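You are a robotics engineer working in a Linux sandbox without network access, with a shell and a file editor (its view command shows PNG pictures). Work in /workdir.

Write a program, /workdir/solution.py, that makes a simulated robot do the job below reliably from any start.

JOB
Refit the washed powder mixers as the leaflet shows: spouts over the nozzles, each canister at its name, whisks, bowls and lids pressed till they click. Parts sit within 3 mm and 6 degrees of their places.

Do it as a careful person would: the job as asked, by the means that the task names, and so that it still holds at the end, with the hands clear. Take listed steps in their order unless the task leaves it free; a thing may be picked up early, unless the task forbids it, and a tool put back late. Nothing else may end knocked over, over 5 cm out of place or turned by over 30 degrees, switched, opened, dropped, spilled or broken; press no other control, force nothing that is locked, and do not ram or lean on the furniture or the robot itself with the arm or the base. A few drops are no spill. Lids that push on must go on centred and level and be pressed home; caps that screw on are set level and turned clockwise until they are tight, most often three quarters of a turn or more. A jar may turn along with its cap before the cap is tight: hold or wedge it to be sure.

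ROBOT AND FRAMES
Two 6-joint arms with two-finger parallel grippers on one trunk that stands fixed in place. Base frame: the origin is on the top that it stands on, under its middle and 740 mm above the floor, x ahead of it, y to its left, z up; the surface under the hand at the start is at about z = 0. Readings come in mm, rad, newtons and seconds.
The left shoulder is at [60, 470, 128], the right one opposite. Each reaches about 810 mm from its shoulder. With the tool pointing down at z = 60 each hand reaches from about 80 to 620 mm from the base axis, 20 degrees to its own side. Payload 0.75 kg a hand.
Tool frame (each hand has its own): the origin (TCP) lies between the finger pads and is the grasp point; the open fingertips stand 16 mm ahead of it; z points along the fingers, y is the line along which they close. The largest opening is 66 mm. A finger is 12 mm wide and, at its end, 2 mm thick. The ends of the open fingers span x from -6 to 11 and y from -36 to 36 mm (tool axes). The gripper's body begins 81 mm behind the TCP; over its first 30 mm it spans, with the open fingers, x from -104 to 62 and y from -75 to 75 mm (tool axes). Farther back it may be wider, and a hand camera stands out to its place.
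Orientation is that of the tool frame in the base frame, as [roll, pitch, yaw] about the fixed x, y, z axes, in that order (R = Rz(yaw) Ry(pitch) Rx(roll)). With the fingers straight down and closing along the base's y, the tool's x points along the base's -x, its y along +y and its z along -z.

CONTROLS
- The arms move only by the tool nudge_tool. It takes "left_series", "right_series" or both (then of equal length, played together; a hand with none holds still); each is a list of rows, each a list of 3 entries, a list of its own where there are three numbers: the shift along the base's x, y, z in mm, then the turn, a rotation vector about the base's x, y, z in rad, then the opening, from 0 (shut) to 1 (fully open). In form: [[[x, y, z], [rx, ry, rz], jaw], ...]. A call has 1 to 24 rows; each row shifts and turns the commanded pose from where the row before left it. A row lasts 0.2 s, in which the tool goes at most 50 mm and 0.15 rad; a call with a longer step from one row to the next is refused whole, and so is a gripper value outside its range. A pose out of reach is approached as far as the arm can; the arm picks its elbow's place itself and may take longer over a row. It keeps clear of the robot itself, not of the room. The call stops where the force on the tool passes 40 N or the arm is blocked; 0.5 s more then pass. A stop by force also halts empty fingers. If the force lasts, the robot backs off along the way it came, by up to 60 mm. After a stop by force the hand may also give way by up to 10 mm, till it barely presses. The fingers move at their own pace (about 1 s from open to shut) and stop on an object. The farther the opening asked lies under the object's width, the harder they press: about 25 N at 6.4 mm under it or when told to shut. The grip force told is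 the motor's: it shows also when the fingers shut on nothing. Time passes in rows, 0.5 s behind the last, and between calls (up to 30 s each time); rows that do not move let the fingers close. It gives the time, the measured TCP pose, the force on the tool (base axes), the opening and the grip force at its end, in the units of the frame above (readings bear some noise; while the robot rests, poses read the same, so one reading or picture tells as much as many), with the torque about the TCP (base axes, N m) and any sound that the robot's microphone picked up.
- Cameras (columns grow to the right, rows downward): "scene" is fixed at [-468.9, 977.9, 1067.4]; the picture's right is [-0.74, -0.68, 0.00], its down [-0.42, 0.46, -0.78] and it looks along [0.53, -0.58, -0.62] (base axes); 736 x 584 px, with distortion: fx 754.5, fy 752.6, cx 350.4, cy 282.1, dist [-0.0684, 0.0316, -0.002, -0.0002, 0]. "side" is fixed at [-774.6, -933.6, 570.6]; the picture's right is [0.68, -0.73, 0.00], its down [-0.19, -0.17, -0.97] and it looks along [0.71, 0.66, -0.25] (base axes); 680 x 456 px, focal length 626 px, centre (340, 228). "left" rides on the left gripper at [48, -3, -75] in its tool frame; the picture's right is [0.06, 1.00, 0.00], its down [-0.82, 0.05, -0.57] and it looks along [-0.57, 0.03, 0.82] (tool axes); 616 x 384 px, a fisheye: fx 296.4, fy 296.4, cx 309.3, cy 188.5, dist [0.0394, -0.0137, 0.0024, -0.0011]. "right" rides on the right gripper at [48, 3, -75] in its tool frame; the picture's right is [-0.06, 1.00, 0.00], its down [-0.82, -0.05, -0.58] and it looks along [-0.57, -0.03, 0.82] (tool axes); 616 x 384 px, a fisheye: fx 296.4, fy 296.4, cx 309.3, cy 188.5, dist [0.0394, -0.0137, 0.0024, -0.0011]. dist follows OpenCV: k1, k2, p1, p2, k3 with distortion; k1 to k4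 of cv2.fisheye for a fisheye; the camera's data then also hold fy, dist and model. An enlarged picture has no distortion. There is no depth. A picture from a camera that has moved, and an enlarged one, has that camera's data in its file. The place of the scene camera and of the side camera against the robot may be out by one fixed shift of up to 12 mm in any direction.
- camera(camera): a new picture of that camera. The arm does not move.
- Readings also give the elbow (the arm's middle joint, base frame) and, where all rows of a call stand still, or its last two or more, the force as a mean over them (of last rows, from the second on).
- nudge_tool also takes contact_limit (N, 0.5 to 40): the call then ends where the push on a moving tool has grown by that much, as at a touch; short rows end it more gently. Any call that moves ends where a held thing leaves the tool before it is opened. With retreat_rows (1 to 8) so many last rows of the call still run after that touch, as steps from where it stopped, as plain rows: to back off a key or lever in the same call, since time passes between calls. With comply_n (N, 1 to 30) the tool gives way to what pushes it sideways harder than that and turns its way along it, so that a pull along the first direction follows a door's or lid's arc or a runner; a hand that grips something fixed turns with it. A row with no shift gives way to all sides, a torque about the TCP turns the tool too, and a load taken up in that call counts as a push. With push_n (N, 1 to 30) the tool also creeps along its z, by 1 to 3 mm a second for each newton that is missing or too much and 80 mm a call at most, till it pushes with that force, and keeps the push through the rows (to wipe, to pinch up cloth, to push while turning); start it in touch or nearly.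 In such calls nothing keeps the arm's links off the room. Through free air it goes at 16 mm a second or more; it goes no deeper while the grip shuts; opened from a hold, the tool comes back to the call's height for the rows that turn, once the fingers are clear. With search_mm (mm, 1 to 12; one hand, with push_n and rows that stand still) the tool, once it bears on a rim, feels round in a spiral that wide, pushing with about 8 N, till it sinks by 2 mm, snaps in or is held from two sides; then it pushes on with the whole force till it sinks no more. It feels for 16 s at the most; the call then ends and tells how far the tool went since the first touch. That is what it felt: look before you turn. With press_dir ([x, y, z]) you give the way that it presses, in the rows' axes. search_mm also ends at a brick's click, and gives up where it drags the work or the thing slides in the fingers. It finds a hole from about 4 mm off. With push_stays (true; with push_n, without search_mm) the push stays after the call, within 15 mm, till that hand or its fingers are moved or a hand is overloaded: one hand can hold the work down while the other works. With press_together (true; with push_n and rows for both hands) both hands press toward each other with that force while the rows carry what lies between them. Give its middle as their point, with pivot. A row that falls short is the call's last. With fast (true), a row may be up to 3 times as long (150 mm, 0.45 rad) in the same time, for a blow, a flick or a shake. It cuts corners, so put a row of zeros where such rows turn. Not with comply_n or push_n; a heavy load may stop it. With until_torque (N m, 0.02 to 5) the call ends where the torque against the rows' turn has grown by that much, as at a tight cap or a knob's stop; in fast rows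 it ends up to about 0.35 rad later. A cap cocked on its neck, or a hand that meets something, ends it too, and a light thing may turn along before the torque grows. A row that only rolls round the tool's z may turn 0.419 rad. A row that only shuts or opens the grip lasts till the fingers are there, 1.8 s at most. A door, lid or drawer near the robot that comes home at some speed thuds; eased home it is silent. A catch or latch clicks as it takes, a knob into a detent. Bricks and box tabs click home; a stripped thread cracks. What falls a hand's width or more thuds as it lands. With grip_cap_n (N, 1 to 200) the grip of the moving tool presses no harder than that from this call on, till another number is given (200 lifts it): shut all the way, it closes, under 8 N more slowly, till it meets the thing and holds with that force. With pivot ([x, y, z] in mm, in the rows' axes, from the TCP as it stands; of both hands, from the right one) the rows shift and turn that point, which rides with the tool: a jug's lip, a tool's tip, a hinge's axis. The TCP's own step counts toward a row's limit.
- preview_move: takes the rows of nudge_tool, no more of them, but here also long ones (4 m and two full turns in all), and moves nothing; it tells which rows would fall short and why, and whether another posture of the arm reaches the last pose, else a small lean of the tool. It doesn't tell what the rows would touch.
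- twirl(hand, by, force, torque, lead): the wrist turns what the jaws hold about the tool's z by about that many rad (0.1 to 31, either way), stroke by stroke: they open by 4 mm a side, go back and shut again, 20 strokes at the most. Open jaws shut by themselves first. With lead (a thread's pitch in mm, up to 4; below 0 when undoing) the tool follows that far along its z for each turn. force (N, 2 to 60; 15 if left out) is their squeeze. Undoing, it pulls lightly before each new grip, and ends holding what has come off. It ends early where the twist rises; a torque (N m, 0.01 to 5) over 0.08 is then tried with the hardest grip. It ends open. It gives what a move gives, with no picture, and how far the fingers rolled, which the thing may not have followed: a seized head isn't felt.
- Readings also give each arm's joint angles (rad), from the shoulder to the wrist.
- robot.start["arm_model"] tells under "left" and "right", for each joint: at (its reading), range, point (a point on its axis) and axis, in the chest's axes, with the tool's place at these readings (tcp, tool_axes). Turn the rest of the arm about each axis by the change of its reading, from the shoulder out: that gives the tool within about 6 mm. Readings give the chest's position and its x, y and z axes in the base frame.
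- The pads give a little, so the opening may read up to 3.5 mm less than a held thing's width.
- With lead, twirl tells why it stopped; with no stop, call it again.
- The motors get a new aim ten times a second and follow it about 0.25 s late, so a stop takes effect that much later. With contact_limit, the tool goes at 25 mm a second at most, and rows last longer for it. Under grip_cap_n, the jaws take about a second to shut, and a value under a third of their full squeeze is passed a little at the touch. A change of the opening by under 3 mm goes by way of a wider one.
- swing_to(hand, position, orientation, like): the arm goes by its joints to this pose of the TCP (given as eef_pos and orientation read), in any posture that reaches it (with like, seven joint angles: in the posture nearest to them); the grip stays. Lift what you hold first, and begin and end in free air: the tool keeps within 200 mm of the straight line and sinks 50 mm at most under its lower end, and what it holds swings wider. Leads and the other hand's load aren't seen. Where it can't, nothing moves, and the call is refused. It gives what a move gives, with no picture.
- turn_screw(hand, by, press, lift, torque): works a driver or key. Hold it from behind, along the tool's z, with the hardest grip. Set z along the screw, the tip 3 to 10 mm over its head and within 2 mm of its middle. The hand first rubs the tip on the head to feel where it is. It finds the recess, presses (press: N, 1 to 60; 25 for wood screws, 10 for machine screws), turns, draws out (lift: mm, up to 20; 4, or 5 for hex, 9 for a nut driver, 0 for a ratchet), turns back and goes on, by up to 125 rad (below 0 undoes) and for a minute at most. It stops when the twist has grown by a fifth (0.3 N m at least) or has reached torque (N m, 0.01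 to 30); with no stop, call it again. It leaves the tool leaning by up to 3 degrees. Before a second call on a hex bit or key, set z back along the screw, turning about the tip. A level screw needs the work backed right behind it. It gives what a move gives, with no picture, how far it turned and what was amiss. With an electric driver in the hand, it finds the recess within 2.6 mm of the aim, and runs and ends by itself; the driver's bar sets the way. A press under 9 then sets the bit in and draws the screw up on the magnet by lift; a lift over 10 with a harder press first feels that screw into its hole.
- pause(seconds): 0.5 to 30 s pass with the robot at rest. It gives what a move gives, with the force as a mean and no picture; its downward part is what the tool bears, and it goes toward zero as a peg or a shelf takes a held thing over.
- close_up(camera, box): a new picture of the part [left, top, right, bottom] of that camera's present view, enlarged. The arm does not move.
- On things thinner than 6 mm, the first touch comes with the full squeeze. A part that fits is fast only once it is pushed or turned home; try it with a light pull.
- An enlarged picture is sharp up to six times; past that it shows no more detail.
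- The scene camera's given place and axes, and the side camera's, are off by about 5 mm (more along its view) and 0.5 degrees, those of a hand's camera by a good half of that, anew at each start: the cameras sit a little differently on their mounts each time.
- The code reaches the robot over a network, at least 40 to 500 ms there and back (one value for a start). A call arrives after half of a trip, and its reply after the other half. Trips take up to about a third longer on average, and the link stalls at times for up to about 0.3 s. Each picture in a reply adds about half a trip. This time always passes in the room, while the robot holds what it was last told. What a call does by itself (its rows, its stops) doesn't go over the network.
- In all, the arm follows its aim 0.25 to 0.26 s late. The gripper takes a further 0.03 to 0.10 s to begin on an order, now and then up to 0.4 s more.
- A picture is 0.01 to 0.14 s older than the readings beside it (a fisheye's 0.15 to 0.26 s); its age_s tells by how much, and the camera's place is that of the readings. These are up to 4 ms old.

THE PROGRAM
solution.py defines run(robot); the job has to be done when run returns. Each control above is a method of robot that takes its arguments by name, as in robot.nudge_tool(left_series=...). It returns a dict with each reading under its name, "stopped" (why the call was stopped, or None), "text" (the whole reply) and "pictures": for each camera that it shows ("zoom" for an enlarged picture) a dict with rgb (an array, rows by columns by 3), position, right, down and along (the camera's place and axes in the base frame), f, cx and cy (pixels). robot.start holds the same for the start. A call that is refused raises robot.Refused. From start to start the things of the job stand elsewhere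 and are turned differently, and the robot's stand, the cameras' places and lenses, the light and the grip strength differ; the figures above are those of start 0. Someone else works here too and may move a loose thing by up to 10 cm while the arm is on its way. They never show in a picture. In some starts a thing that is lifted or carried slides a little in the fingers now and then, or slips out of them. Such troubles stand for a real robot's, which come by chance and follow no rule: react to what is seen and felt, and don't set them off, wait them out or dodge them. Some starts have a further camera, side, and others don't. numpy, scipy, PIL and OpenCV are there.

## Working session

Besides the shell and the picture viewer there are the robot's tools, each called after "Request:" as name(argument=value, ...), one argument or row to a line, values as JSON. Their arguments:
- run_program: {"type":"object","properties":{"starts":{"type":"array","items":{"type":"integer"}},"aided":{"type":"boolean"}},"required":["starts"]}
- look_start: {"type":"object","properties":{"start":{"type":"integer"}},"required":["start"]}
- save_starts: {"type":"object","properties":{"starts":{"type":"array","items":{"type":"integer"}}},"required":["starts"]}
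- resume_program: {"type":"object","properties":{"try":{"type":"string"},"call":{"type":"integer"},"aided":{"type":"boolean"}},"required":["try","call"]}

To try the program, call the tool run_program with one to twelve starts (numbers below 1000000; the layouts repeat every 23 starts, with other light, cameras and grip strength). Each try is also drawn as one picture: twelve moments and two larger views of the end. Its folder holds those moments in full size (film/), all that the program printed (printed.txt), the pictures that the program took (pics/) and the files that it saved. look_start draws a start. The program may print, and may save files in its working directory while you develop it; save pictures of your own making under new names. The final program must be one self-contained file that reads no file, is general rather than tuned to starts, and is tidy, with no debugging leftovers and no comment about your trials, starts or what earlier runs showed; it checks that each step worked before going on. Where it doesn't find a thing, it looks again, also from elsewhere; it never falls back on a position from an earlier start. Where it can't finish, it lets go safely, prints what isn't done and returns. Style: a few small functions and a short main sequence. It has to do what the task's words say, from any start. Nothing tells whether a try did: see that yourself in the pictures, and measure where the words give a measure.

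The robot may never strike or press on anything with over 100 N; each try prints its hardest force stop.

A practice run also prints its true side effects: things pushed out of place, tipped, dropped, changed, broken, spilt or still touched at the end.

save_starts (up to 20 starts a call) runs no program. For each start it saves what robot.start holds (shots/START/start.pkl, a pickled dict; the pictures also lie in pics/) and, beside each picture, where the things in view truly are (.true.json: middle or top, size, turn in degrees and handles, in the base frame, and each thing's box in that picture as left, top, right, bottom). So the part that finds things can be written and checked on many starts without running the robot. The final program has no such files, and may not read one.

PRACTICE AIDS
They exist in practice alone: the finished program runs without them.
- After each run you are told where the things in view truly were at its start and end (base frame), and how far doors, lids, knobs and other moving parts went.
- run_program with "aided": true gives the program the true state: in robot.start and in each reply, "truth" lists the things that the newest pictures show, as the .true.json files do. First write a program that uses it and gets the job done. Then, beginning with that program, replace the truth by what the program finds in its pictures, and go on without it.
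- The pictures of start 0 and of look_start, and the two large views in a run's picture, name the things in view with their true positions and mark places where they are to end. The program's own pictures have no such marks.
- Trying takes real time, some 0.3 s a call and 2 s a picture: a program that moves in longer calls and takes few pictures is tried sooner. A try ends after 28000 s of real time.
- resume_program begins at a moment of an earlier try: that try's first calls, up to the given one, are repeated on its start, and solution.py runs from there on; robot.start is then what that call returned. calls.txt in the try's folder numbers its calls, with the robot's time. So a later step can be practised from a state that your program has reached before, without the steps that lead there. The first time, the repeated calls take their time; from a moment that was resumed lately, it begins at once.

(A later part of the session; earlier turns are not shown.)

```bash
cd /workdir; cat dev/src/d_view.py dev/src/e_arm.py dev/src/f_gauge.py
```

```text
# ------------------------------------------------------------------ vision

class View:
    """One picture, with its lens.  Points are given in the camera's own axes."""

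    def __init__(self, picture):
        self.rgb = picture["rgb"]
        self.stated = from_axes([picture["right"], picture["down"], picture["along"]], picture["position"])
        self.focal = np.array([picture["f"], picture.get("fy", picture["f"])])
        self.centre = np.array([picture["cx"], picture["cy"]]) - 0.5
        self.model, self.dist = picture.get("model"), picture.get("dist")
        self.size = np.array(self.rgb.shape[1::-1])
        self.tones = cv2.GaussianBlur(self.rgb.astype(np.float32), (0, 0), 0.8) + 12

    def project(self, points):
        xy = points[..., :2] / np.maximum(points[..., 2:], 1e-3)
        r = np.maximum(norm(xy, axis=-1, keepdims=True), 1e-9)
        if self.model == "fisheye":
            a = np.arctan(r)
            xy = xy / r * a * np.polyval([*self.dist[::-1], 1], a * a)
        elif self.model:
            k1, k2, p1, p2, k3 = self.dist
            x, y, rr = xy[..., :1], xy[..., 1:], np.minimum(r * r, 1)
            xy = xy * np.polyval([k3, k2, k1, 1], rr) + np.concatenate(
                [2 * p1 * x * y + p2 * (rr + 2 * x * x), p1 * (rr + 2 * y * y) + 2 * p2 * x * y], -1)
        return xy * self.focal + self.centre

    def holds(self, pixels, border=3):
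        return np.all((pixels > border) & (pixels < self.size - 1 - border), -1)


def sample(image, pixels):
    grid = pixels.reshape(-1, pixels.shape[-2], 2).astype(np.float32)
    values = cv2.remap(image, grid[..., 0], grid[..., 1], cv2.INTER_LINEAR, borderMode=cv2.BORDER_REPLICATE)
    return values.reshape(pixels.shape[:-1] + image.shape[2:])


def seen_edges(view, shape, T, screens=NOTHING):
    """The edge rows of a shape at T that the picture shows, past the screens (both in camera axes)."""
    rows = shape.outline(inv(T)[:3, 3])
    points = apply(T, rows[:, :3])
    inside = (points[:, 2] > 10) & view.holds(view.project(points))
    rows, points = rows[inside], points[inside]
    return rows[~hidden(points, np.vstack([apply(T, shape.triangles), screens.triangles]))]


def traced(view, rows, T):
    """The edges' pixels and their unit normals in the picture."""
    points = apply(T, rows[:, :3])
    pixels = view.project(points)
    along = unit(view.project(points + 0.1 * rows[:, 3:6] @ T[:3, :3].T) - pixels)
    return pixels, along[:, ::-1] * [-1, 1]


def steps_across(view, pixels, normals, reach, keep=4):
    """The strongest steps of tone across each edge: where they lie along its normal, and their strength."""
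    across = np.arange(-reach - 2, reach + 3)
    line = pixels[:, None] + across[:, None] * normals[:, None]
    side = (normals[:, ::-1] * [1, -1])[:, None]
    profile = sum(sample(view.tones, line + k * side) for k in (-1.5, 0, 1.5)) / 3
    slope = norm(profile[:, 2:] - profile[:, :-2], axis=2)
    before, here, after = slope[:, :-2], slope[:, 1:-1], slope[:, 2:]
    peaks = np.where((here >= before) & (here > after), here / profile[:, 2:-2].mean(2), 0)
    places = across[2:-2] + 0.5 * (after - before) / np.maximum(2 * here - before - after, 1e-6)
    best = np.argsort(-peaks, axis=1)[:, :keep]
    return np.take_along_axis(places, best, 1), np.take_along_axis(peaks, best, 1)


def pixel_jacobian(view, rows, T, normals):
    """How a step of the pose (as for moved) carries each edge along its normal."""
    points = apply(T, rows[:, :3])
    pixels = view.project(points)
    slope = np.stack([np.sum((view.project(points + 0.01 * e) - pixels) * normals, 1) / 0.01 for e in (X, Y, Z)], 1)
    return np.hstack([slope, np.cross(points - T[:3, 3], slope)])


def best_shift(view, pixels, normals, weights, reach):
    """The shift of the whole outline in the picture that lays it best on edges of the same direction."""
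    gx, gy = (cv2.Sobel(np.log(cv2.GaussianBlur(view.tones, (0, 0), 1.0)), cv2.CV_32F, i, 1 - i, scale=0.25) for i in (1, 0))
    field = np.dstack([np.sum(gx * gx - gy * gy, 2), np.sum(2 * gx * gy, 2)])
    field /= norm(field, axis=2, keepdims=True) + 0.01
    field = np.pad(cv2.GaussianBlur(field, (0, 0), 1.0), ((reach, reach), (reach, reach), (0, 0)))
    doubled = np.c_[normals[:, 0] ** 2 - normals[:, 1] ** 2, 2 * normals[:, 0] * normals[:, 1]] * weights[:, None]
    score = np.zeros((2 * reach + 1,) * 2, np.float32)
    for (u, v), d in list(zip(np.rint(pixels).astype(int), doubled.astype(np.float32)))[::1 + len(pixels) // 700]:
        score += field[v:v + 2 * reach + 1, u:u + 2 * reach + 1] @ d
    return np.array(np.unravel_index(score.argmax(), score.shape))[::-1] - reach


class Fit:
    """A shape's pose in a camera's axes, the weight of that finding, and how well the edges bore it out."""

    def __init__(self, T, weight=np.zeros((6, 6)), support=0.0, count=0):
        self.T, self.weight, self.support, self.count = T, weight, support, count


def fit_shape(view, shape, start, spread, screens=NOTHING, reach=0, stages=(10, 5, 3)):
    """Lay a shape on the picture's edges.  spread is the covariance of the start pose;
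    with reach the outline is first sought that many pixels around."""
    prior, T = np.linalg.inv(spread), start
    for stage, span in enumerate(stages):
        rows = seen_edges(view, shape, T, screens)
        if len(rows) < 12:
            return Fit(start)
        pixels, normals = traced(view, rows, T)
        if reach and stage == 0:
            shift = best_shift(view, pixels, normals, 1 / (0.3 + rows[:, 13]), reach)
            J = pixel_jacobian(view, rows, T, normals) / np.sqrt(len(rows) / 10)
            T = moved(T, np.linalg.solve(J.T @ J + prior, J.T @ (normals @ shift) / np.sqrt(len(rows) / 10)))
            pixels, normals = traced(view, rows, T)
        places, strength = steps_across(view, pixels, normals, span)
        trust = np.clip((strength - 0.03) / 0.12, 0, 1) * np.sqrt(strength / (strength[:, :1] + 1e-6))
        noise = np.hypot(0.45, rows[:, 13] * view.focal[0] / norm(apply(T, rows[:, :3]), axis=1))
        J = pixel_jacobian(view, rows, T, normals)
        for width in span * np.array([0.6, 0.45, 0.3, 0.2, 0.15]):
            miss = places - np.sum((view.project(apply(T, rows[:, :3])) - pixels) * normals, 1)[:, None]
            scale = np.hypot(width, 1.5 * noise)[:, None]
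            votes = trust * np.exp(-0.5 * (miss / scale) ** 2)
            pick = votes.argmax(1)[:, None]
            vote, miss = (np.take_along_axis(a, pick, 1)[:, 0] for a in (votes, miss))
            w = vote / (6 * (noise ** 2 + 0.3 * width ** 2))
            weight = J.T @ (J * w[:, None])
            T = moved(T, np.linalg.solve(weight + prior, J.T @ (w * miss) - prior @ offset(T, start)))
    fit = Fit(T, weight, np.average(vote, weights=1 / (0.3 + rows[:, 13])), len(rows))
    fit.rows, fit.vote, fit.miss, fit.normals, fit.w = rows, vote, miss, normals, w  #DEV
    return fit


# -------------------------------------------------------------------- arms

UPPER_ARM, CROOK, FOREARM, HAND = 305.9, 0.1959, 300.0, 199.7
FULL_GAP = 66.0
STICTION = np.array([5, 9.5, 5.5, 2.3, 2, 3.5]) / 1000  # how far each joint's aim leads it before it moves
STILL = np.zeros(6)


class Trouble(Exception):
    """A step did not work out."""


def linkage(q, shoulder):
    """For joint angles (or many): the tool's pose, a point on each joint's axis, and those axes."""
    q = np.moveaxis(q, -1, 0)
    waist = turn(2, q[0])
    forearm = waist @ turn(1, q[1] + q[2])
    rolled = forearm @ turn(2, q[3])
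    hand = rolled @ turn(1, q[4]) @ turn(2, q[5])
    elbow = shoulder + UPPER_ARM * (waist @ turn(1, q[1] + CROOK))[..., 2]
    wrist = elbow + FOREARM * forearm[..., 2]
    points = np.stack([shoulder + 0 * elbow] * 2 + [elbow] + [wrist] * 3, -2)
    axes = np.stack([waist[..., 2], waist[..., 1], waist[..., 1], forearm[..., 2], rolled[..., 1], hand[..., 2]], -2)
    return pose(hand, wrist + HAND * hand[..., 2]), points, axes


def joint_angles(T, shoulder):
    """The joint angles for a tool pose (or many); a pose beyond reach gives a straight arm."""
    wrist = T[..., :3, 3] - HAND * T[..., :3, 2] - shoulder
    span = norm(wrist, axis=-1)
    waist, lean = np.arctan2(wrist[..., 1], wrist[..., 0]), np.arccos(wrist[..., 2] / span)
    up, down = (np.arccos(np.clip((a * a + span * span - b * b) / (2 * a * span), -1, 1))
                for a, b in ((UPPER_ARM, FOREARM), (FOREARM, UPPER_ARM)))
    R = np.swapaxes(turn(2, waist) @ turn(1, lean + down), -1, -2) @ T[..., :3, :3]
    return np.stack([waist, lean - up - CROOK, up + down + CROOK, np.arctan2(R[..., 1, 2], R[..., 0, 2]),
                     np.arccos(np.clip(R[..., 2, 2], -1, 1)), np.arctan2(R[..., 2, 1], -R[..., 2, 0])], -1)


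def weight_torques(q):
    """What the arm's own weight puts on each joint (N m)."""
    T, points, axes = linkage(q, np.zeros(3))
    centres = np.array([0.6 * points[2], 0.7 * points[2] + 0.3 * points[3], 0.3 * points[2] + 0.7 * points[3],
                        T[:3, 3] - 115 * T[:3, 2] - 7 * T[:3, 0]])
    borne = np.array([0.8, 0.32, 0.41, 0.72]) * (np.arange(6)[:, None] <= [1, 2, 3, 5])
    return np.sum(np.cross(np.sum(borne[..., None] * (centres - points[:, None]), 1), -0.00981 * Z) * axes, 1)


class Arm:
    """One arm.  Its poses are true ones: the motors' readings put right by self.errors, which are
    six joint offsets, six joint flexes (rad per N m) and a step of the tool on the wrist."""

    def __init__(self, robot, side):
        model = robot.start["arm_model"][side]
        self.robot, self.side, self.reading = robot, side, robot.start
        self.shoulder = np.add(model["point"][1], robot.start["chest position"])
        self.limits = np.array(model["range"])[[0, 1, 3, 4, 5, 6]]
        self.lens = View(robot.start["pictures"][side])
        self.mount = inv(self.read_pose()) @ self.lens.stated
        self.errors, self.fix, self.lead = np.zeros(18), np.eye(4), np.zeros(6)
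        self.jaw, self.load = 1.0, None

    def read(self, name):
        return np.array(self.reading[f"{self.side}_{name}"])

    def read_pose(self):
        return pose(Rotation.from_euler("xyz", self.read("orientation")).as_matrix(), self.read("eef_pos"))

    def joints(self):
        return joint_angles(self.read_pose(), self.shoulder)

    def slack(self, q):
        return self.errors[:6] + self.errors[6:12] * weight_torques(q)

    def tool_at(self, q):
        return linkage(q + self.slack(q), self.shoulder)[0] @ moved(np.eye(4), self.errors[12:])

    def tool(self):
        """Where the tool is; self.fix is what the last look at the machine added to the model."""
        return self.fix @ self.tool_at(self.joints())

    def joints_for(self, T):
        q = joint_angles(inv(self.fix) @ T @ inv(moved(np.eye(4), self.errors[12:])), self.shoulder)
        return q - self.slack(q - self.errors[:6])

    def play(self, steps, **options):
        """Send steps of the tool (as for moved) and tell why they were stopped, if they were."""
        rows = [[s[:3].tolist(), s[3:].tolist(), float(self.jaw)] for s in np.reshape(steps, (-1, 6))]
        for i in range(0, len(rows), 24):
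            self.reading = self.robot.nudge_tool(**{f"{self.side}_series": rows[i:i + 24]}, **options)
            log('    STOP', self.robot.n, self.reading['stopped'][:150]) if self.reading['stopped'] else None  #DEV
            log('    HEARD', self.robot.n, self.reading['heard']) if self.reading.get('heard') else None  #DEV
            if self.reading["stopped"]:
                break
        return self.reading["stopped"]

    def steer(self, path, **options):
        """Move the joints' aims as along a path of joint angles, and keep track of how far they lead the joints."""
        for step in np.diff(path, axis=0):
            self.lead = np.clip(self.lead + step, -STICTION, STICTION)
        T = linkage(path, self.shoulder)[0]
        return self.play([offset(b, a) for a, b in zip(T, T[1:])] + [STILL], **options)

    def follow(self, waypoints, pace=1.0):
        """Go by the joints through closely set waypoints, easing in and out."""
        path = np.vstack([self.joints(), waypoints])
        T = linkage(path, self.shoulder)[0]
        turns = Rotation.from_matrix(T[1:, :3, :3] @ np.swapaxes(T[:-1, :3, :3], 1, 2)).magnitude()
        effort = np.r_[0, np.cumsum(np.maximum(norm(np.diff(T[:, :3, 3], axis=0), axis=1) / 44, turns / 0.135))] / pace
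        speed = np.r_[0.2, 0.6, np.ones(max(0, int(effort[-1]) - 1)), 0.7, 0.4, 0.2, 0.08, 0.03]
        marks = np.r_[0, np.cumsum(speed)] * effort[-1] / speed.sum()
        return self.steer(np.stack([np.interp(marks, effort, column) for column in path.T], 1))

    def slide(self, T, pace=1.0, **options):
        """Go straight to T: first the aims take up the joints' friction, then the joints ease along."""
        start, here = self.joints(), self.tool()
        step = offset(T, here)
        t = np.linspace(0, 1, int(4 + 1.2 * np.sqrt(norm(step[:3]) + 200 * norm(step[3:])) / pace))
        line = np.array([self.joints_for(moved(here, share * step)) for share in t * t * (3 - 2 * t)])
        line -= line[0]
        way = np.sign(line[-1]) * (np.abs(line[-1]) > 0.0012)
        take_up = way * STICTION - np.abs(way) * self.lead
        stopped = self.steer(start + np.vstack([STILL, 0.45 * take_up, 0.8 * take_up, take_up + np.abs(way) * line[1:]]), **options)
        stuck = (way != 0) & ((self.joints() - start) * way < np.minimum(0.0025, np.abs(line[-1]) / 2))
        self.lead[stuck] *= 0.75
        return stopped

    def swivelled(self, goal, point):
        """The tool turned by the wrist's joints, the finest ones, so that it heads as at the goal and a point of it
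        lies plumb over its place there."""
        T = self.tool()
        T = T @ flat(0, 0, 0, offset(goal, T)[5] / min(T[2, 2], -0.5))
        wrist = T[:3, 3] - HAND * T[:3, 2]
        reach = apply(T, point) - wrist
        wanted = np.r_[(apply(goal, point) - wrist)[:2], 0]
        wanted[2] = -np.sqrt(max(0, reach @ reach - wanted @ wanted))
        return pose(rot(np.cross(unit(reach), unit(wanted))), wrist) @ shifted(T, -wrist)

    def settle(self, T, point=(0, 0, 0), within=1.0, level=3.0, heading=0.025, tries=5):
        """Bring the tool to T, till one point of it is within so many mm of its place sideways and in level."""
        for left in range(tries, -1, -1):
            miss, askew = apply(T, point) - apply(self.tool(), point), offset(T, self.tool())[3:]
            trail.append('%.1f,%.1f/%.1f' % (norm(miss[:2]), miss[2], norm(askew) / DEG))  #DEV
            near = norm(miss[:2]) < 3.5 and abs(miss[2]) < level and norm(askew) < 0.025
            if not left or (near and norm(miss[:2]) < within and abs(askew[2]) < heading):
                log('  settle', *trail); trail.clear()  #DEV
                return
            if self.slide(self.swivelled(T, point) if near else T):
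                raise Trouble(self.reading["stopped"])

    def grip(self, gap, **options):
        self.jaw = gap / FULL_GAP
        self.play([STILL] * 2, **options)

    def look(self, points=()):
        """A picture from the hand's camera, enlarged round the points if they lie close enough together."""
        lens = self.lens
        pixels = lens.project(apply(inv(self.tool() @ self.mount), points)) if len(points) else np.array([(0, 0), lens.size])
        low, high = np.maximum(pixels.min(0), 0), np.minimum(pixels.max(0), lens.size)
        if max(high - low) > 1.15 * lens.size[1]:
            view = View(self.robot.camera(camera=self.side)["pictures"][self.side])
        else:
            half = np.clip(max(high - low) / 2, 52, lens.size[1] / 2)
            middle = np.clip((low + high) / 2, half, lens.size - half)
            frame = np.rint(np.r_[middle - half, middle + half]).astype(int).tolist()
            view = View(self.robot.close_up(camera=self.side, box=frame)["pictures"]["zoom"])
        view.arm, view.joints, view.gap = self, self.joints(), self.read("finger_gap")
        view.camera, view.screens = self.tool() @ self.mount, fingers(view.gap).placed(inv(self.mount)).edgeless()
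        return view


# ------------------------------------------------------------- calibration

def spread(mm, degrees):
    """A pose's covariance from its standard errors, each one number or three."""
    return np.diag(np.r_[np.ones(3) * mm, np.ones(3) * degrees * DEG] ** 2)


def lever(arm):
    """Carries a small step about one point to a point that lies by arm from it."""
    return np.block([[np.eye(3), -np.cross(np.eye(3), arm)], [np.zeros((3, 3)), np.eye(3)]])


def both(R):
    return np.kron(np.eye(2), R)


def camera_doubt(view, T, mm, degrees):
    """The covariance that a doubt about the camera's place lays on a thing at T."""
    A = lever(T[:3, 3] - view.camera[:3, 3])
    return A @ spread(mm, degrees) @ A.T


def measure(view, shape, T, doubt, screens=NOTHING, **options):
    """fit_shape for a shape thought to be at T in the room; the screens are given in the room too."""
    eye = inv(view.camera)
    B = both(eye[:3, :3])
    fit = fit_shape(view, shape, eye @ T, B @ doubt @ B.T, view.screens + screens.placed(eye), **options)
    fit.seen, fit.T, fit.weight = fit.T, view.camera @ fit.T, B.T @ fit.weight @ B
    return fit


class Gauge:
    """Finds the machine's place and both arms' errors from the hand cameras' views of the machine."""

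    ARM_DOUBT = np.r_[[0.04] * 6, 1e-6, 0.002, 0.007, 0.01, 0.01, 1e-6, [1.0] * 3, [0.005] * 3]
    MACHINE_DOUBT = np.array([100, 100, 0.3, 1e-4, 1e-4, 0.3])

    def __init__(self, arms, machine):
        self.arms, self.machine, self.sights = arms, machine, []
        self.prior = np.r_[self.ARM_DOUBT, self.ARM_DOUBT, self.MACHINE_DOUBT] ** -2
        self.covariance = np.diag(1 / self.prior)

    def slopes(self, arm, q):
        """How the machine, as seen from these joint angles, parts from the model with each unknown."""
        tool, points, axes = linkage(q + arm.slack(q), arm.shoulder)
        joints = np.vstack([np.cross(axes, self.machine[:3, 3] - points).T, axes.T])
        J = np.hstack([np.zeros((6, 36)), -np.eye(6)])
        first = 18 * self.arms.index(arm)
        J[:, first:first + 18] = np.hstack([joints, joints * weight_torques(q),
                                            lever(self.machine[:3, 3] - tool[:3, 3]) @ both(tool[:3, :3])])
        return J

    def doubt(self, view):
        J = self.slopes(view.arm, view.joints)
        return J @ self.covariance @ J.T + camera_doubt(view, self.machine, 0.8, 0.15)

    def add(self, view, fit):
        doubt = np.linalg.inv(fit.weight + np.linalg.inv(spread(50, 20))) + camera_doubt(view, self.machine, 0.6, 0.1)
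        self.sights.append((view.arm, view.joints, fit.seen, np.linalg.inv(doubt)))
        for robust in (len(self.sights) > 12, True, True):
            self.solve(robust)

    def solve(self, robust):
        H = np.diag(self.prior)
        g = -self.prior * np.r_[self.arms[0].errors, self.arms[1].errors, 0, 0, self.machine[2, 3], 0, 0, 0]
        for arm, q, seen, weight in self.sights:
            miss, J = offset(self.machine, arm.tool_at(q) @ arm.mount @ seen), self.slopes(arm, q)
            weight = weight / (1 + robust * (miss @ weight @ miss) / 15)
            H, g = H + J.T @ weight @ J, g + J.T @ weight @ miss
        self.covariance = np.linalg.inv(H)
        step = self.covariance @ g
        self.arms[0].errors += step[:18]
        self.arms[1].errors += step[18:36]
        self.machine = moved(self.machine, step[36:])
```

```bash
cd /workdir; cat dev/src/g_room.py dev/src/i_kinds.py dev/src/j_plan.py
```

```text
# ------------------------------------------------------ obstacles and paths

def cuboid(x0, x1, y0, y1, z0, z1):
    return flat((x0 + x1) / 2, (y0 + y1) / 2, (z0 + z1) / 2), np.array([x1 - x0, y1 - y0, z1 - z0]) / 2, False


def cylinder(radius, z0, z1, x=0.0, y=0.0):
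    return flat(x, y, (z0 + z1) / 2), np.array([radius, radius, (z1 - z0) / 2]), True


def set_at(T, solids):
    return [(T @ S, half, is_round) for S, half, is_round in solids]


MACHINE_SOLIDS = ([cuboid(-34.3, 39.6, -99.2, 99.2, 0, DECK), cuboid(39.6, 165.2, -99.2, 99.2, 0, TOWER),
                   cuboid(-67.8, -34.3, -79.6, 79.6, BRACKET - 4, BRACKET), cuboid(-36.5, 168, -117.4, 117.4, 0, 3.1)]
                  + [solid for y in LANES for solid in (cuboid(42, 162, y - 32.6, y + 32.6, 100, 148),
                                                        cylinder(14.8, 40, 65, y=y), cylinder(3, 40, 76, y=y))])
TABLE_TOP = cuboid(-2000, 2000, -2000, 2000, -400, 0)
ROBOT_SOLIDS = ([cylinder(50, 0, 90)] + set_at(pose(rot(-30 * DEG * Y), (0, 0, 60)), [cylinder(32, 0, 600)])
                + [solid for y in (470, -470) for solid in (cylinder(100, 0, 20, 60, y), cylinder(62, 0, 170, 60, y),
                                                            cuboid(-150, 0, y - 55, y + 55, 0, 70))])


def clearances(balls, solids):
    """How far each ball (x, y, z, radius) stays from the solids, as far as that is under 50 mm."""
    x, y, z, radius = np.array(balls.reshape(-1, 4).T, np.float32, order="C")
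    gaps, reach = np.full(len(x), 50.0), 50 + radius
    for T, half, is_round in solids:
        (cx, cy, cz), (ex, ey, ez) = np.float32([T[:3, 3], np.abs(T[:3, :3]) @ half])
        near = np.flatnonzero(np.maximum(np.maximum(np.abs(x - cx) - ex, np.abs(y - cy) - ey), z - (cz + ez)) < reach)
        local = np.abs(T[:3, :3].T @ [x[near] - cx, y[near] - cy, z[near] - cz])
        if is_round:
            local[0], local[1] = np.hypot(local[0], local[1]), 0
        beyond = local - half[:, None]
        gap = norm(np.maximum(beyond, 0), axis=0) + np.minimum(beyond.max(0), 0) - radius[near]
        gaps[near] = np.minimum(gaps[near], gap)
    return gaps.reshape(balls.shape[:-1])


def hand_balls(gap):
    """Balls that cover the hand, in the tool's axes."""
    half = []
    for z in (15.9, 9, 1, -8, -18):
        u = (15.9 - z) / 67
        half += [(x, y, z, 4 * u) for x in np.linspace(-1.2 - 24 * u, 9 + 13 * u, 3) for y in (7 * u, 1.6 + 30 * u)]
    half += [(x, y, z, 12) for z, xs, ys in ((-33, (-11, 10), (14, 17)), (-50, (-17, 0, 19), (15, 25)), (-68, (-15, 15), (25,)))
             for x in xs for y in ys]
    half = np.array(half) + [0, gap / 2, 0, 0]
    body = [(x, y, -96, 17) for x in (-12, 14) for y in (-60, -36, -12, 12, 36, 60)]
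    body += [(x, y, -87, 7) for x in (-20, 0, 20) for y in (-69, 69)]
    body += [(50, 0, -78, 17), (34, 0, -86, 14), (-48, 0, -116, 22), (-80, 8, -116, 33), (-80, -8, -116, 33),
             (0, 0, -125, 40), (0, 0, -160, 42), (0, 0, -200, 48)]
    return np.vstack([half, half * [1, -1, 1, 1], body])


def arm_clearance(arm, q, balls, solids):
    """The least clearance of the forearm and of the balls that ride on the tool, for each row of true joint angles."""
    T, points, _ = linkage(q, arm.shoulder)
    share = np.linspace(0.15, 0.8, 5)[:, None]
    centres = np.concatenate([apply(T, balls[:, :3]), points[:, 2:3] * share + points[:, 3:4] * (1 - share)], 1)
    radii = np.broadcast_to(np.r_[balls[:, 3], [36] * 5][:, None], centres.shape[:2] + (1,))
    return clearances(np.concatenate([centres, radii], -1), solids + [TABLE_TOP]).min(1)


def joint_room(arm, q):
    """How far true joint angles stay from the joints' limits, a straight elbow and a straight wrist."""
    low, high = arm.limits.T + arm.errors[:6]
    low[2], low[4] = max(CROOK, CROOK + arm.errors[2]) + 0.17, 0.25
    return np.minimum(q - low, high - 0.04 - q).min(-1)


def hand_pose(point, heading, tilt, roll=0.0):
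    """The tool leaning toward the heading; with no roll its camera rides behind it."""
    return pose(turn(2, heading) @ turn(1, np.pi - tilt) @ turn(2, roll), point)


def raised(arm, q, height):
    """The joint angles with the tool at that height at least, drawn in as far as the arm's reach asks."""
    T = linkage(q, arm.shoulder)[0]
    T[2, 3] = max(T[2, 3], height)
    wrist = T[:3, 3] - HAND * T[:3, 2] - arm.shoulder
    T[:2, 3] -= wrist[:2] * max(0, 1 - np.sqrt(max(585 ** 2 - wrist[2] ** 2, 100 ** 2)) / norm(wrist[:2]))
    return joint_angles(T, arm.shoulder)


def home(arm):
    return hand_pose(arm.shoulder + [250, 0, 190], 0, 0.1)


def carried_balls(arm):
    balls = hand_balls(max(arm.jaw * FULL_GAP, arm.read("finger_gap")))
    if arm.load:
        points = arm.load.kind.shape.edges[:, :3]
        points = apply(arm.load.in_hand, points[::len(points) // 60])
        balls = np.vstack([balls, np.c_[points, np.full(len(points), 2)]])
    return balls


def routes(arm, start, goal):
    """Waypoints from start to goal, the plainest first."""
    yield [goal]
    for height in (90, 130, 170, 210, 250, 290, 330, 380):
        yield [raised(arm, start, height), raised(arm, goal, height), goal]
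    chance = np.random.default_rng(0)
    for _ in range(150):
        a, b = (raised(arm, q, chance.uniform(100, 380)) for q in (start, goal))
        middle = a + (b - a) * chance.uniform(0.1, 0.9, 6) + chance.normal(0, 0.25, 6) + [0, -0.3, 0.2, 0, 0, 0]
        yield [a, middle, b, goal]


def levelled(arm, path):
    """The path with the wrist turned so that the load stays upright on the way."""
    T = linkage(path, arm.shoulder)[0]
    up = T[:, :3, :3] @ arm.load.in_hand[:3, 2]
    wanted = unit(np.linspace(up[0], up[-1], len(up)))
    wrist = T[:, :3, 3] - HAND * T[:, :3, 2]
    T[:, :3, :3] = rot(2 * np.cross(up, unit(up + wanted))) @ T[:, :3, :3]
    T[:, :3, 3] = wrist + HAND * T[:, :3, 2]
    return joint_angles(T, arm.shoulder)


def clear_path(arm, start, goal, solids):
    """True joint angles from start to goal that keep the hand and its load off the solids, or None."""
    balls = carried_balls(arm)
    ends = arm_clearance(arm, np.array([start, goal]), balls, solids)
    best, best_room = None, -10
    for route in routes(arm, start, goal):
        path = np.vstack([np.linspace(a, b, 14, endpoint=False) for a, b in zip([start] + route, route)] + [goal])
        if arm.load and arm.load.kind in (MATCHA, COCOA):
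            path = levelled(arm, path)
        room = 100 * (joint_room(arm, path).min() - min(0, joint_room(arm, path[[0, -1]]).min())) + 5
        if room > best_room and np.abs(np.diff(path, axis=0)).max() < 0.6:
            tips = linkage(path, arm.shoulder)[0][:, :3, 3]
            gone = np.r_[0, np.cumsum(norm(np.diff(tips, axis=0), axis=1) + 100 * norm(np.diff(path[:, 3:], axis=0), axis=1))]
            wanted = np.minimum(25, np.minimum(ends[0] - 1 + 0.15 * gone, ends[1] - 1 + 0.15 * (gone[-1] - gone)))
            room = min(room, np.min(arm_clearance(arm, path, balls, solids) - wanted))
            if room > best_room:
                best, best_room = path, room
            if room >= 0:
                break
    log('  path room %.0f' % best_room) if best_room < 0 else None  #DEV
    return best


def travel(arm, T, solids):
    """Take the hand and its load to T."""
    path = clear_path(arm, joint_angles(arm.tool(), arm.shoulder), joint_angles(T, arm.shoulder), solids)
    if path is None:
        raise Trouble("no clear way for the hand")
    stopped = arm.follow([arm.joints_for(U) for U in linkage(path[1:], arm.shoulder)[0]], 0.8 if arm.load else 1.0)
    if stopped:
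        raise Trouble(f"the hand was stopped on its way: {stopped}")


# ------------------------------------------------------------ kinds of parts

class Grasps:
    """Tool poses, in a part's axes, that grip it.

    A grip tells where the fingers meet the part (x, sideways, height), how low they may go, the width there,
    how much that grip is disliked, and from which headings it can be taken.  The fingers may come askew by a tip
    or a twist, which the part follows as they shut, and steeply from above instead of along their own axis.
    """

    def __init__(self, grips, turns, leans, tips=(0,), twists=(0,), steeps=(0,)):
        rows = np.hstack([grid(*np.transpose([(n, *grip[:6])]), grip[6], leans, tips, twists, steeps)
                          for n, grip in enumerate(grips)])
        n, x, side, height, floor, self.width, dislike, heading, lean, tip, twist, self.steep = rows
        self.dislike = dislike + (lean / 35) ** 2 + (np.maximum(0, lean - 15) / 25) ** 2 + (tip / 15) ** 2 + (twist / 20) ** 2
        self.family = np.unique(np.c_[n, lean, heading % (360 // turns)], axis=0, return_inverse=True)[1].ravel()
        lean, tip = lean * DEG, tip * DEG
        bite = (height - floor - 5 * np.abs(np.sin(lean)) - self.width / 2 * np.abs(np.sin(tip))) / np.cos(lean)
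        spot = flat(x, 0, height, heading * DEG) @ flat(0, side)
        hand = pose(turn(1, np.pi - lean)) @ flat(-3.5, 0, np.minimum(bite, 14) - 15.9)
        self.held, self.open = spot @ hand, spot @ pose(turn(2, twist * DEG) @ turn(0, tip)) @ hand


class Kind:
    """What is known of a thing: its colour, looks and bulk, how many turns leave it the same, and how it may lie."""

    def __init__(self, name, colour, shape, solids, turns, rests=()):
        self.name, self.colour, self.shape, self.solids, self.turns = name, colour, shape, solids, turns
        self.rests, self.size = [np.eye(4), *rests], np.ptp(shape.edges[:, :2], axis=0)
        self.known_by(shape, shape, turns)

    def known_by(self, coloured, body, body_turns, spout=None):
        """The faces that show its colour, and its body, which so many turns leave the same but for the spout."""
        self.specks, self.body, self.body_turns, self.spout = coloured.specks(60), body, body_turns, spout
        return self

    def seated(self, x, z, depth, over=0.0, clicks=False):
        """Its seat in a lane, how deep it goes into that, and from what height it has to come down."""
        self.seat, self.depth, self.hover, self.clicks = (x, z), depth, max(over, depth) + 16, clicks
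        return self

    def gripped(self, *grips, rough=(), squeeze=25.0, **askew):
        """The grips that can seat it, and rough ones that only serve to get it out of a tight spot."""
        self.grasps, self.squeeze = Grasps(grips, self.turns, range(-60, 61, 10)), squeeze
        self.rough = Grasps(rough or grips, self.turns, range(-55, 56, 5), steeps=(0, 1), **askew)
        return self


def lying(degrees, middle, height):
    """A part tipped over by so many degrees, with the point that far up its axis at that height."""
    return pose(rot(Y * degrees * DEG), Z * height) @ flat(0, 0, -middle)


def canister(name, colour):
    return (Kind(name, colour, CANISTER_SHAPE, [cuboid(-55.1, 55.1, -27.9, 27.9, 0, 100), cuboid(-106, -55, -9.2, 9.2, 5, 32)], 1)
            .known_by(walls(-55.1, 55.1, -27.9, 27.9, 0, 35, 0.1), box(-55.1, 55.1, -27.9, 27.9, 0, 100), 2, CHUTE)
            .seated(BAY_X, TOWER, 7.9).gripped(*[(x, 0, 86, 70, 55.8, d, (0, 180)) for x, d in ((-8, 0), (-25, 1.5), (10, 1.5))]))


ROUND, FINELY = range(0, 360, 15), np.arange(0, 360, 7.5)
SEAL = (Kind("seal", "red", SEAL_SHAPE, [cylinder(20, 0, 9)], 24).seated(0, DECK, 10.3, 21)
        .gripped((0, 0, 6, 1.5, 40, 0, ROUND), squeeze=6, tips=(-10, 0, 10),
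                 rough=[(0, side, 6, 1.5, 4.7, 0, FINELY) for side in (17.7, -17.7)]))
WHISK = (Kind("whisk", "white", WHISK_SHAPE, [cylinder(14, 0, 8), cylinder(6.5, 0, 26)], 24).seated(0, 66.3, 9.5, clicks=True)
         .gripped((0, 0, 19, 10, 13, 0, ROUND), tips=range(-20, 21, 10), rough=[(0, 0, 20, 11, 13, 0, FINELY)]))
NOZZLE = (Kind("nozzle", "amber", NOZZLE_SHAPE, [cylinder(7.5, 0, 22), cylinder(11.6, 21.6, 34)], 24,
               [flat(0, 0, 8), lying(79.5, 17, 10.4), lying(64, 17, 14)])
          .seated(HOLE_X, BRACKET - 21.6, 21.6).gripped((0, 0, 29, 23.5, 23.1, 0, ROUND), twists=(0, 5, 10)))
BOWL = (Kind("bowl", "grey", CUP + SPOUT, [cylinder(24.1, 0, 40), cylinder(29, 36, 62), cuboid(-57, -20, -5, 5, 7, 28)], 1)
        .known_by(lathe([(28, 50), (28, 62), (26, 62), (26, 50)]), CUP, 36, SPOUT).seated(0, DECK, 10.3, 36.4, clicks=True)
        .gripped((0, 0, 55, 46, 58, 0, ROUND), rough=[(0, side, 55, 47, 3.7, 0, ROUND) for side in (27.1, -27.1)]))
TRAP = (Kind("steam trap", "black", TRAP_SHAPE, [cylinder(29, 0, 20)], 24).seated(0, DECK + 54, 8)
        .gripped((0, 0, 14.5, 9, 58, 0, ROUND), tips=range(-30, 31, 10),
                 rough=[(0, side, 13.5, 5, 12.2, 0, FINELY) for side in (22.9, -22.9)]))
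MATCHA, COCOA = canister("matcha canister", "green"), canister("cocoa canister", "brown")
LID = (Kind("lid", "black", LID_SHAPE, [cuboid(-55.5, 55.5, -28.3, 28.3, 0, 13.1), cuboid(-25, 25, -6.6, 6.6, 0, 27.6)], 2)
       .seated(BAY_X, TOWER + 93.2, 6.8, clicks=True)
       .gripped((0, 0, 22, 15, 13.2, 0, (0, 180)), (0, 0, 22, 15, 50, 1.5, (90, 270)), tips=(-10, 0, 10), twists=range(-30, 31, 10),
                rough=[(x, 0, 22, 15, 13.2, abs(x) / 30, (0, 180)) for x in (-15, 0, 15)]))
STAND = Kind("nozzle stand", "blue", STAND_SHAPE,
             [cuboid(-50, 50, -25, 25, 0, 8), cylinder(11.5, 0, 22, 26), cylinder(11.5, 0, 22, -26)], 2)
LEAFLET = Kind("leaflet", "white", LEAFLET_SHAPE,
               [cuboid(0, 97, -212, 212, 0, 265)] + set_at(pose(rot(20 * DEG * Y), (-96.5, 0, 0)), [cuboid(-2, 90, -212, 212, 0, 283)]), 1)
LEAFLET.specks = np.array([(-96.5 + z * 0.364, y, z) for y in range(-203, 204, 14) for z in (6, 16)])


class Thing:
    """A part or a bystander.  bound is the lane that it is meant for, lane the one in which it is seated;
    in_hand and width are set while it is held."""

    def __init__(self, kind, T):
        self.kind, self.T = kind, T
        self.bound = self.lane = self.in_hand = self.width = None


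# ---------------------------------------------------------- choosing grasps

def backed(T, up, back):
    """A tool pose (or many) raised by up and drawn back along its own axis."""
    T = T.copy()
    T[..., :3, 3] += np.multiply.outer(up, Z) - np.expand_dims(back, -1) * T[..., :3, 2]
    return T


def turned_ways(T, turns):
    return T @ flat(0, 0, 0, np.arange(turns) * 2 * np.pi / turns)


def opening(width):
    return min(FULL_GAP, width + 18)


def tool_costs(arm, tools, widths, way, solids):
    """How awkward each tool pose is, with its way in and out as (up, back) pairs; inf if it cannot be.
    At the pose itself the fingertips may come as near to things as they have to."""
    q = [joint_angles(backed(tools, *step), arm.shoulder) for step in [(0, 0)] + way]
    room, widths = np.min([joint_room(arm, angles) for angles in q], 0), np.broadcast_to(widths, len(tools))
    clear = np.where(room > 0, 30.0, -1.0)
    for (step, angles), width in itertools.product(enumerate(q), set(widths)):
        rows, balls = np.nonzero((clear > 0) & (widths == width))[0], hand_balls(opening(width))
        if len(rows):
            clear[rows] = np.minimum(clear[rows], arm_clearance(arm, angles[rows], balls[balls[:, 2] < (99 if step else -25)], solids))
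    strain = (np.maximum(0, 0.3 - room) / 0.15) ** 2 + 0.1 * q[0][:, 3] ** 2 + 0.03 * q[0][:, 5] ** 2
    return np.where(clear > 1, strain + (np.maximum(0, 10 - clear) / 2.5) ** 2, np.inf)


def approach(steep, distance):
    return 3 + distance / 30 + 0.6 * steep * distance, (1 - steep) * distance


def lift(steep, T):
    """Straight up out of a socket; from the table, the way that the hand came."""
    return (32, 0) if T[2, 3] > 4 and T[2, 2] > 0.9 else (14 + 20 * steep, 22 * (1 - steep))


def pick_costs(arm, grasps, T, solids):
    way = [(8, 0), approach(grasps.steep, 20), approach(grasps.steep, 60), lift(grasps.steep, T)]
    return grasps.dislike + tool_costs(arm, T @ grasps.open, grasps.width, way, solids)


def place_way(hover):
    return [(8, 0), (hover, 0), (15, 40)]


def place_costs(arm, kind, T, solids):
    """For each grasp, the least cost among those that the part's symmetry makes equal to it."""
    grasps = kind.grasps
    least = np.full(len(grasps.held), np.inf)
    np.minimum.at(least, grasps.family, tool_costs(arm, T @ grasps.held, grasps.width, place_way(kind.hover), solids))
    return least[grasps.family]


class Pick:
    """The cheapest in a table of costs, which has a row for each arm and a column for each grasp.
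    If it is direct, the hand can take the part straight to its seat."""

    def __init__(self, bench, part, grasps, costs, direct=False):
        arm, n = np.unravel_index(np.argmin(costs), np.shape(costs))
        self.part, self.arm, self.cost, self.direct = part, bench.arms[arm], np.min(costs), direct
        self.held, self.open, self.width, self.steep = grasps.held[n], grasps.open[n], grasps.width[n], grasps.steep[n]


def plan_pick(bench, part, seat):
    """How to pick a part up: so that it can go to the seat, unless that is much the harder way."""
    kind, solids = part.kind, bench.solids(part)
    picks = np.array([pick_costs(arm, kind.grasps, part.T, solids) for arm in bench.arms])
    easiest = Pick(bench, part, kind.grasps, picks)
    if easiest.cost > 5:
        rough = Pick(bench, part, kind.rough, [3 + pick_costs(arm, kind.rough, part.T, solids) for arm in bench.arms])
        easiest = min(easiest, rough, key=lambda pick: pick.cost)
    if seat is None:
        return easiest
    direct = Pick(bench, part, kind.grasps, picks + [place_costs(arm, kind, seat, solids) for arm in bench.arms], True)
    return direct if direct.cost < easiest.cost + 4 else easiest


def stopover(bench, arm, seat):
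    """A free place on the table where the hand can set its load down, for a hand to take it on to the seat."""
    part, kind, solids = arm.load, arm.load.kind, bench.solids()
    x, y, yaw = grid(range(90, 480, 30), range(-330, 331, 30), np.array(ROUND) * DEG)
    places, rim = flat(x, y, 0, yaw), kind.shape.edges[::len(kind.shape.edges) // 40, :3]
    room = clearances(np.insert(apply(places, rim), 3, 0, axis=2), solids).min(1)

    def costs_at(arm, tool, width):
        costs = np.full(len(places), np.inf)
        costs[room > 15] = tool_costs(arm, places[room > 15] @ tool, width, place_way(35), solids)
        return costs.reshape(-1, kind.turns, 24 // kind.turns).min(1, keepdims=True).repeat(kind.turns, 1).ravel()

    grasps = kind.grasps
    onward = np.array([place_costs(other, kind, seat, solids) + grasps.dislike for other in bench.arms])
    onward[:, np.setdiff1d(np.arange(len(grasps.held)), np.unique(grasps.family, return_index=True)[1])] = np.inf
    best = zip(*np.unravel_index(np.argsort(onward, axis=None)[:6], onward.shape))
    costs = np.min([onward[a, n] + costs_at(bench.arms[a], grasps.held[n], grasps.width[n]) for a, n in best], 0)
    costs = np.minimum(costs, 30) + costs_at(arm, inv(part.in_hand), part.width) + (np.maximum(0, 45 - room) / 15) ** 2
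    if np.isinf(costs.min()):
        raise Trouble(f"no free place for the {kind.name}")
    log('  stopover cost %.1f' % costs.min())  #DEV
    return places[np.argmin(costs + norm(places[:, :3, 3] - arm.tool()[:3, 3], axis=1) / 600)]
```

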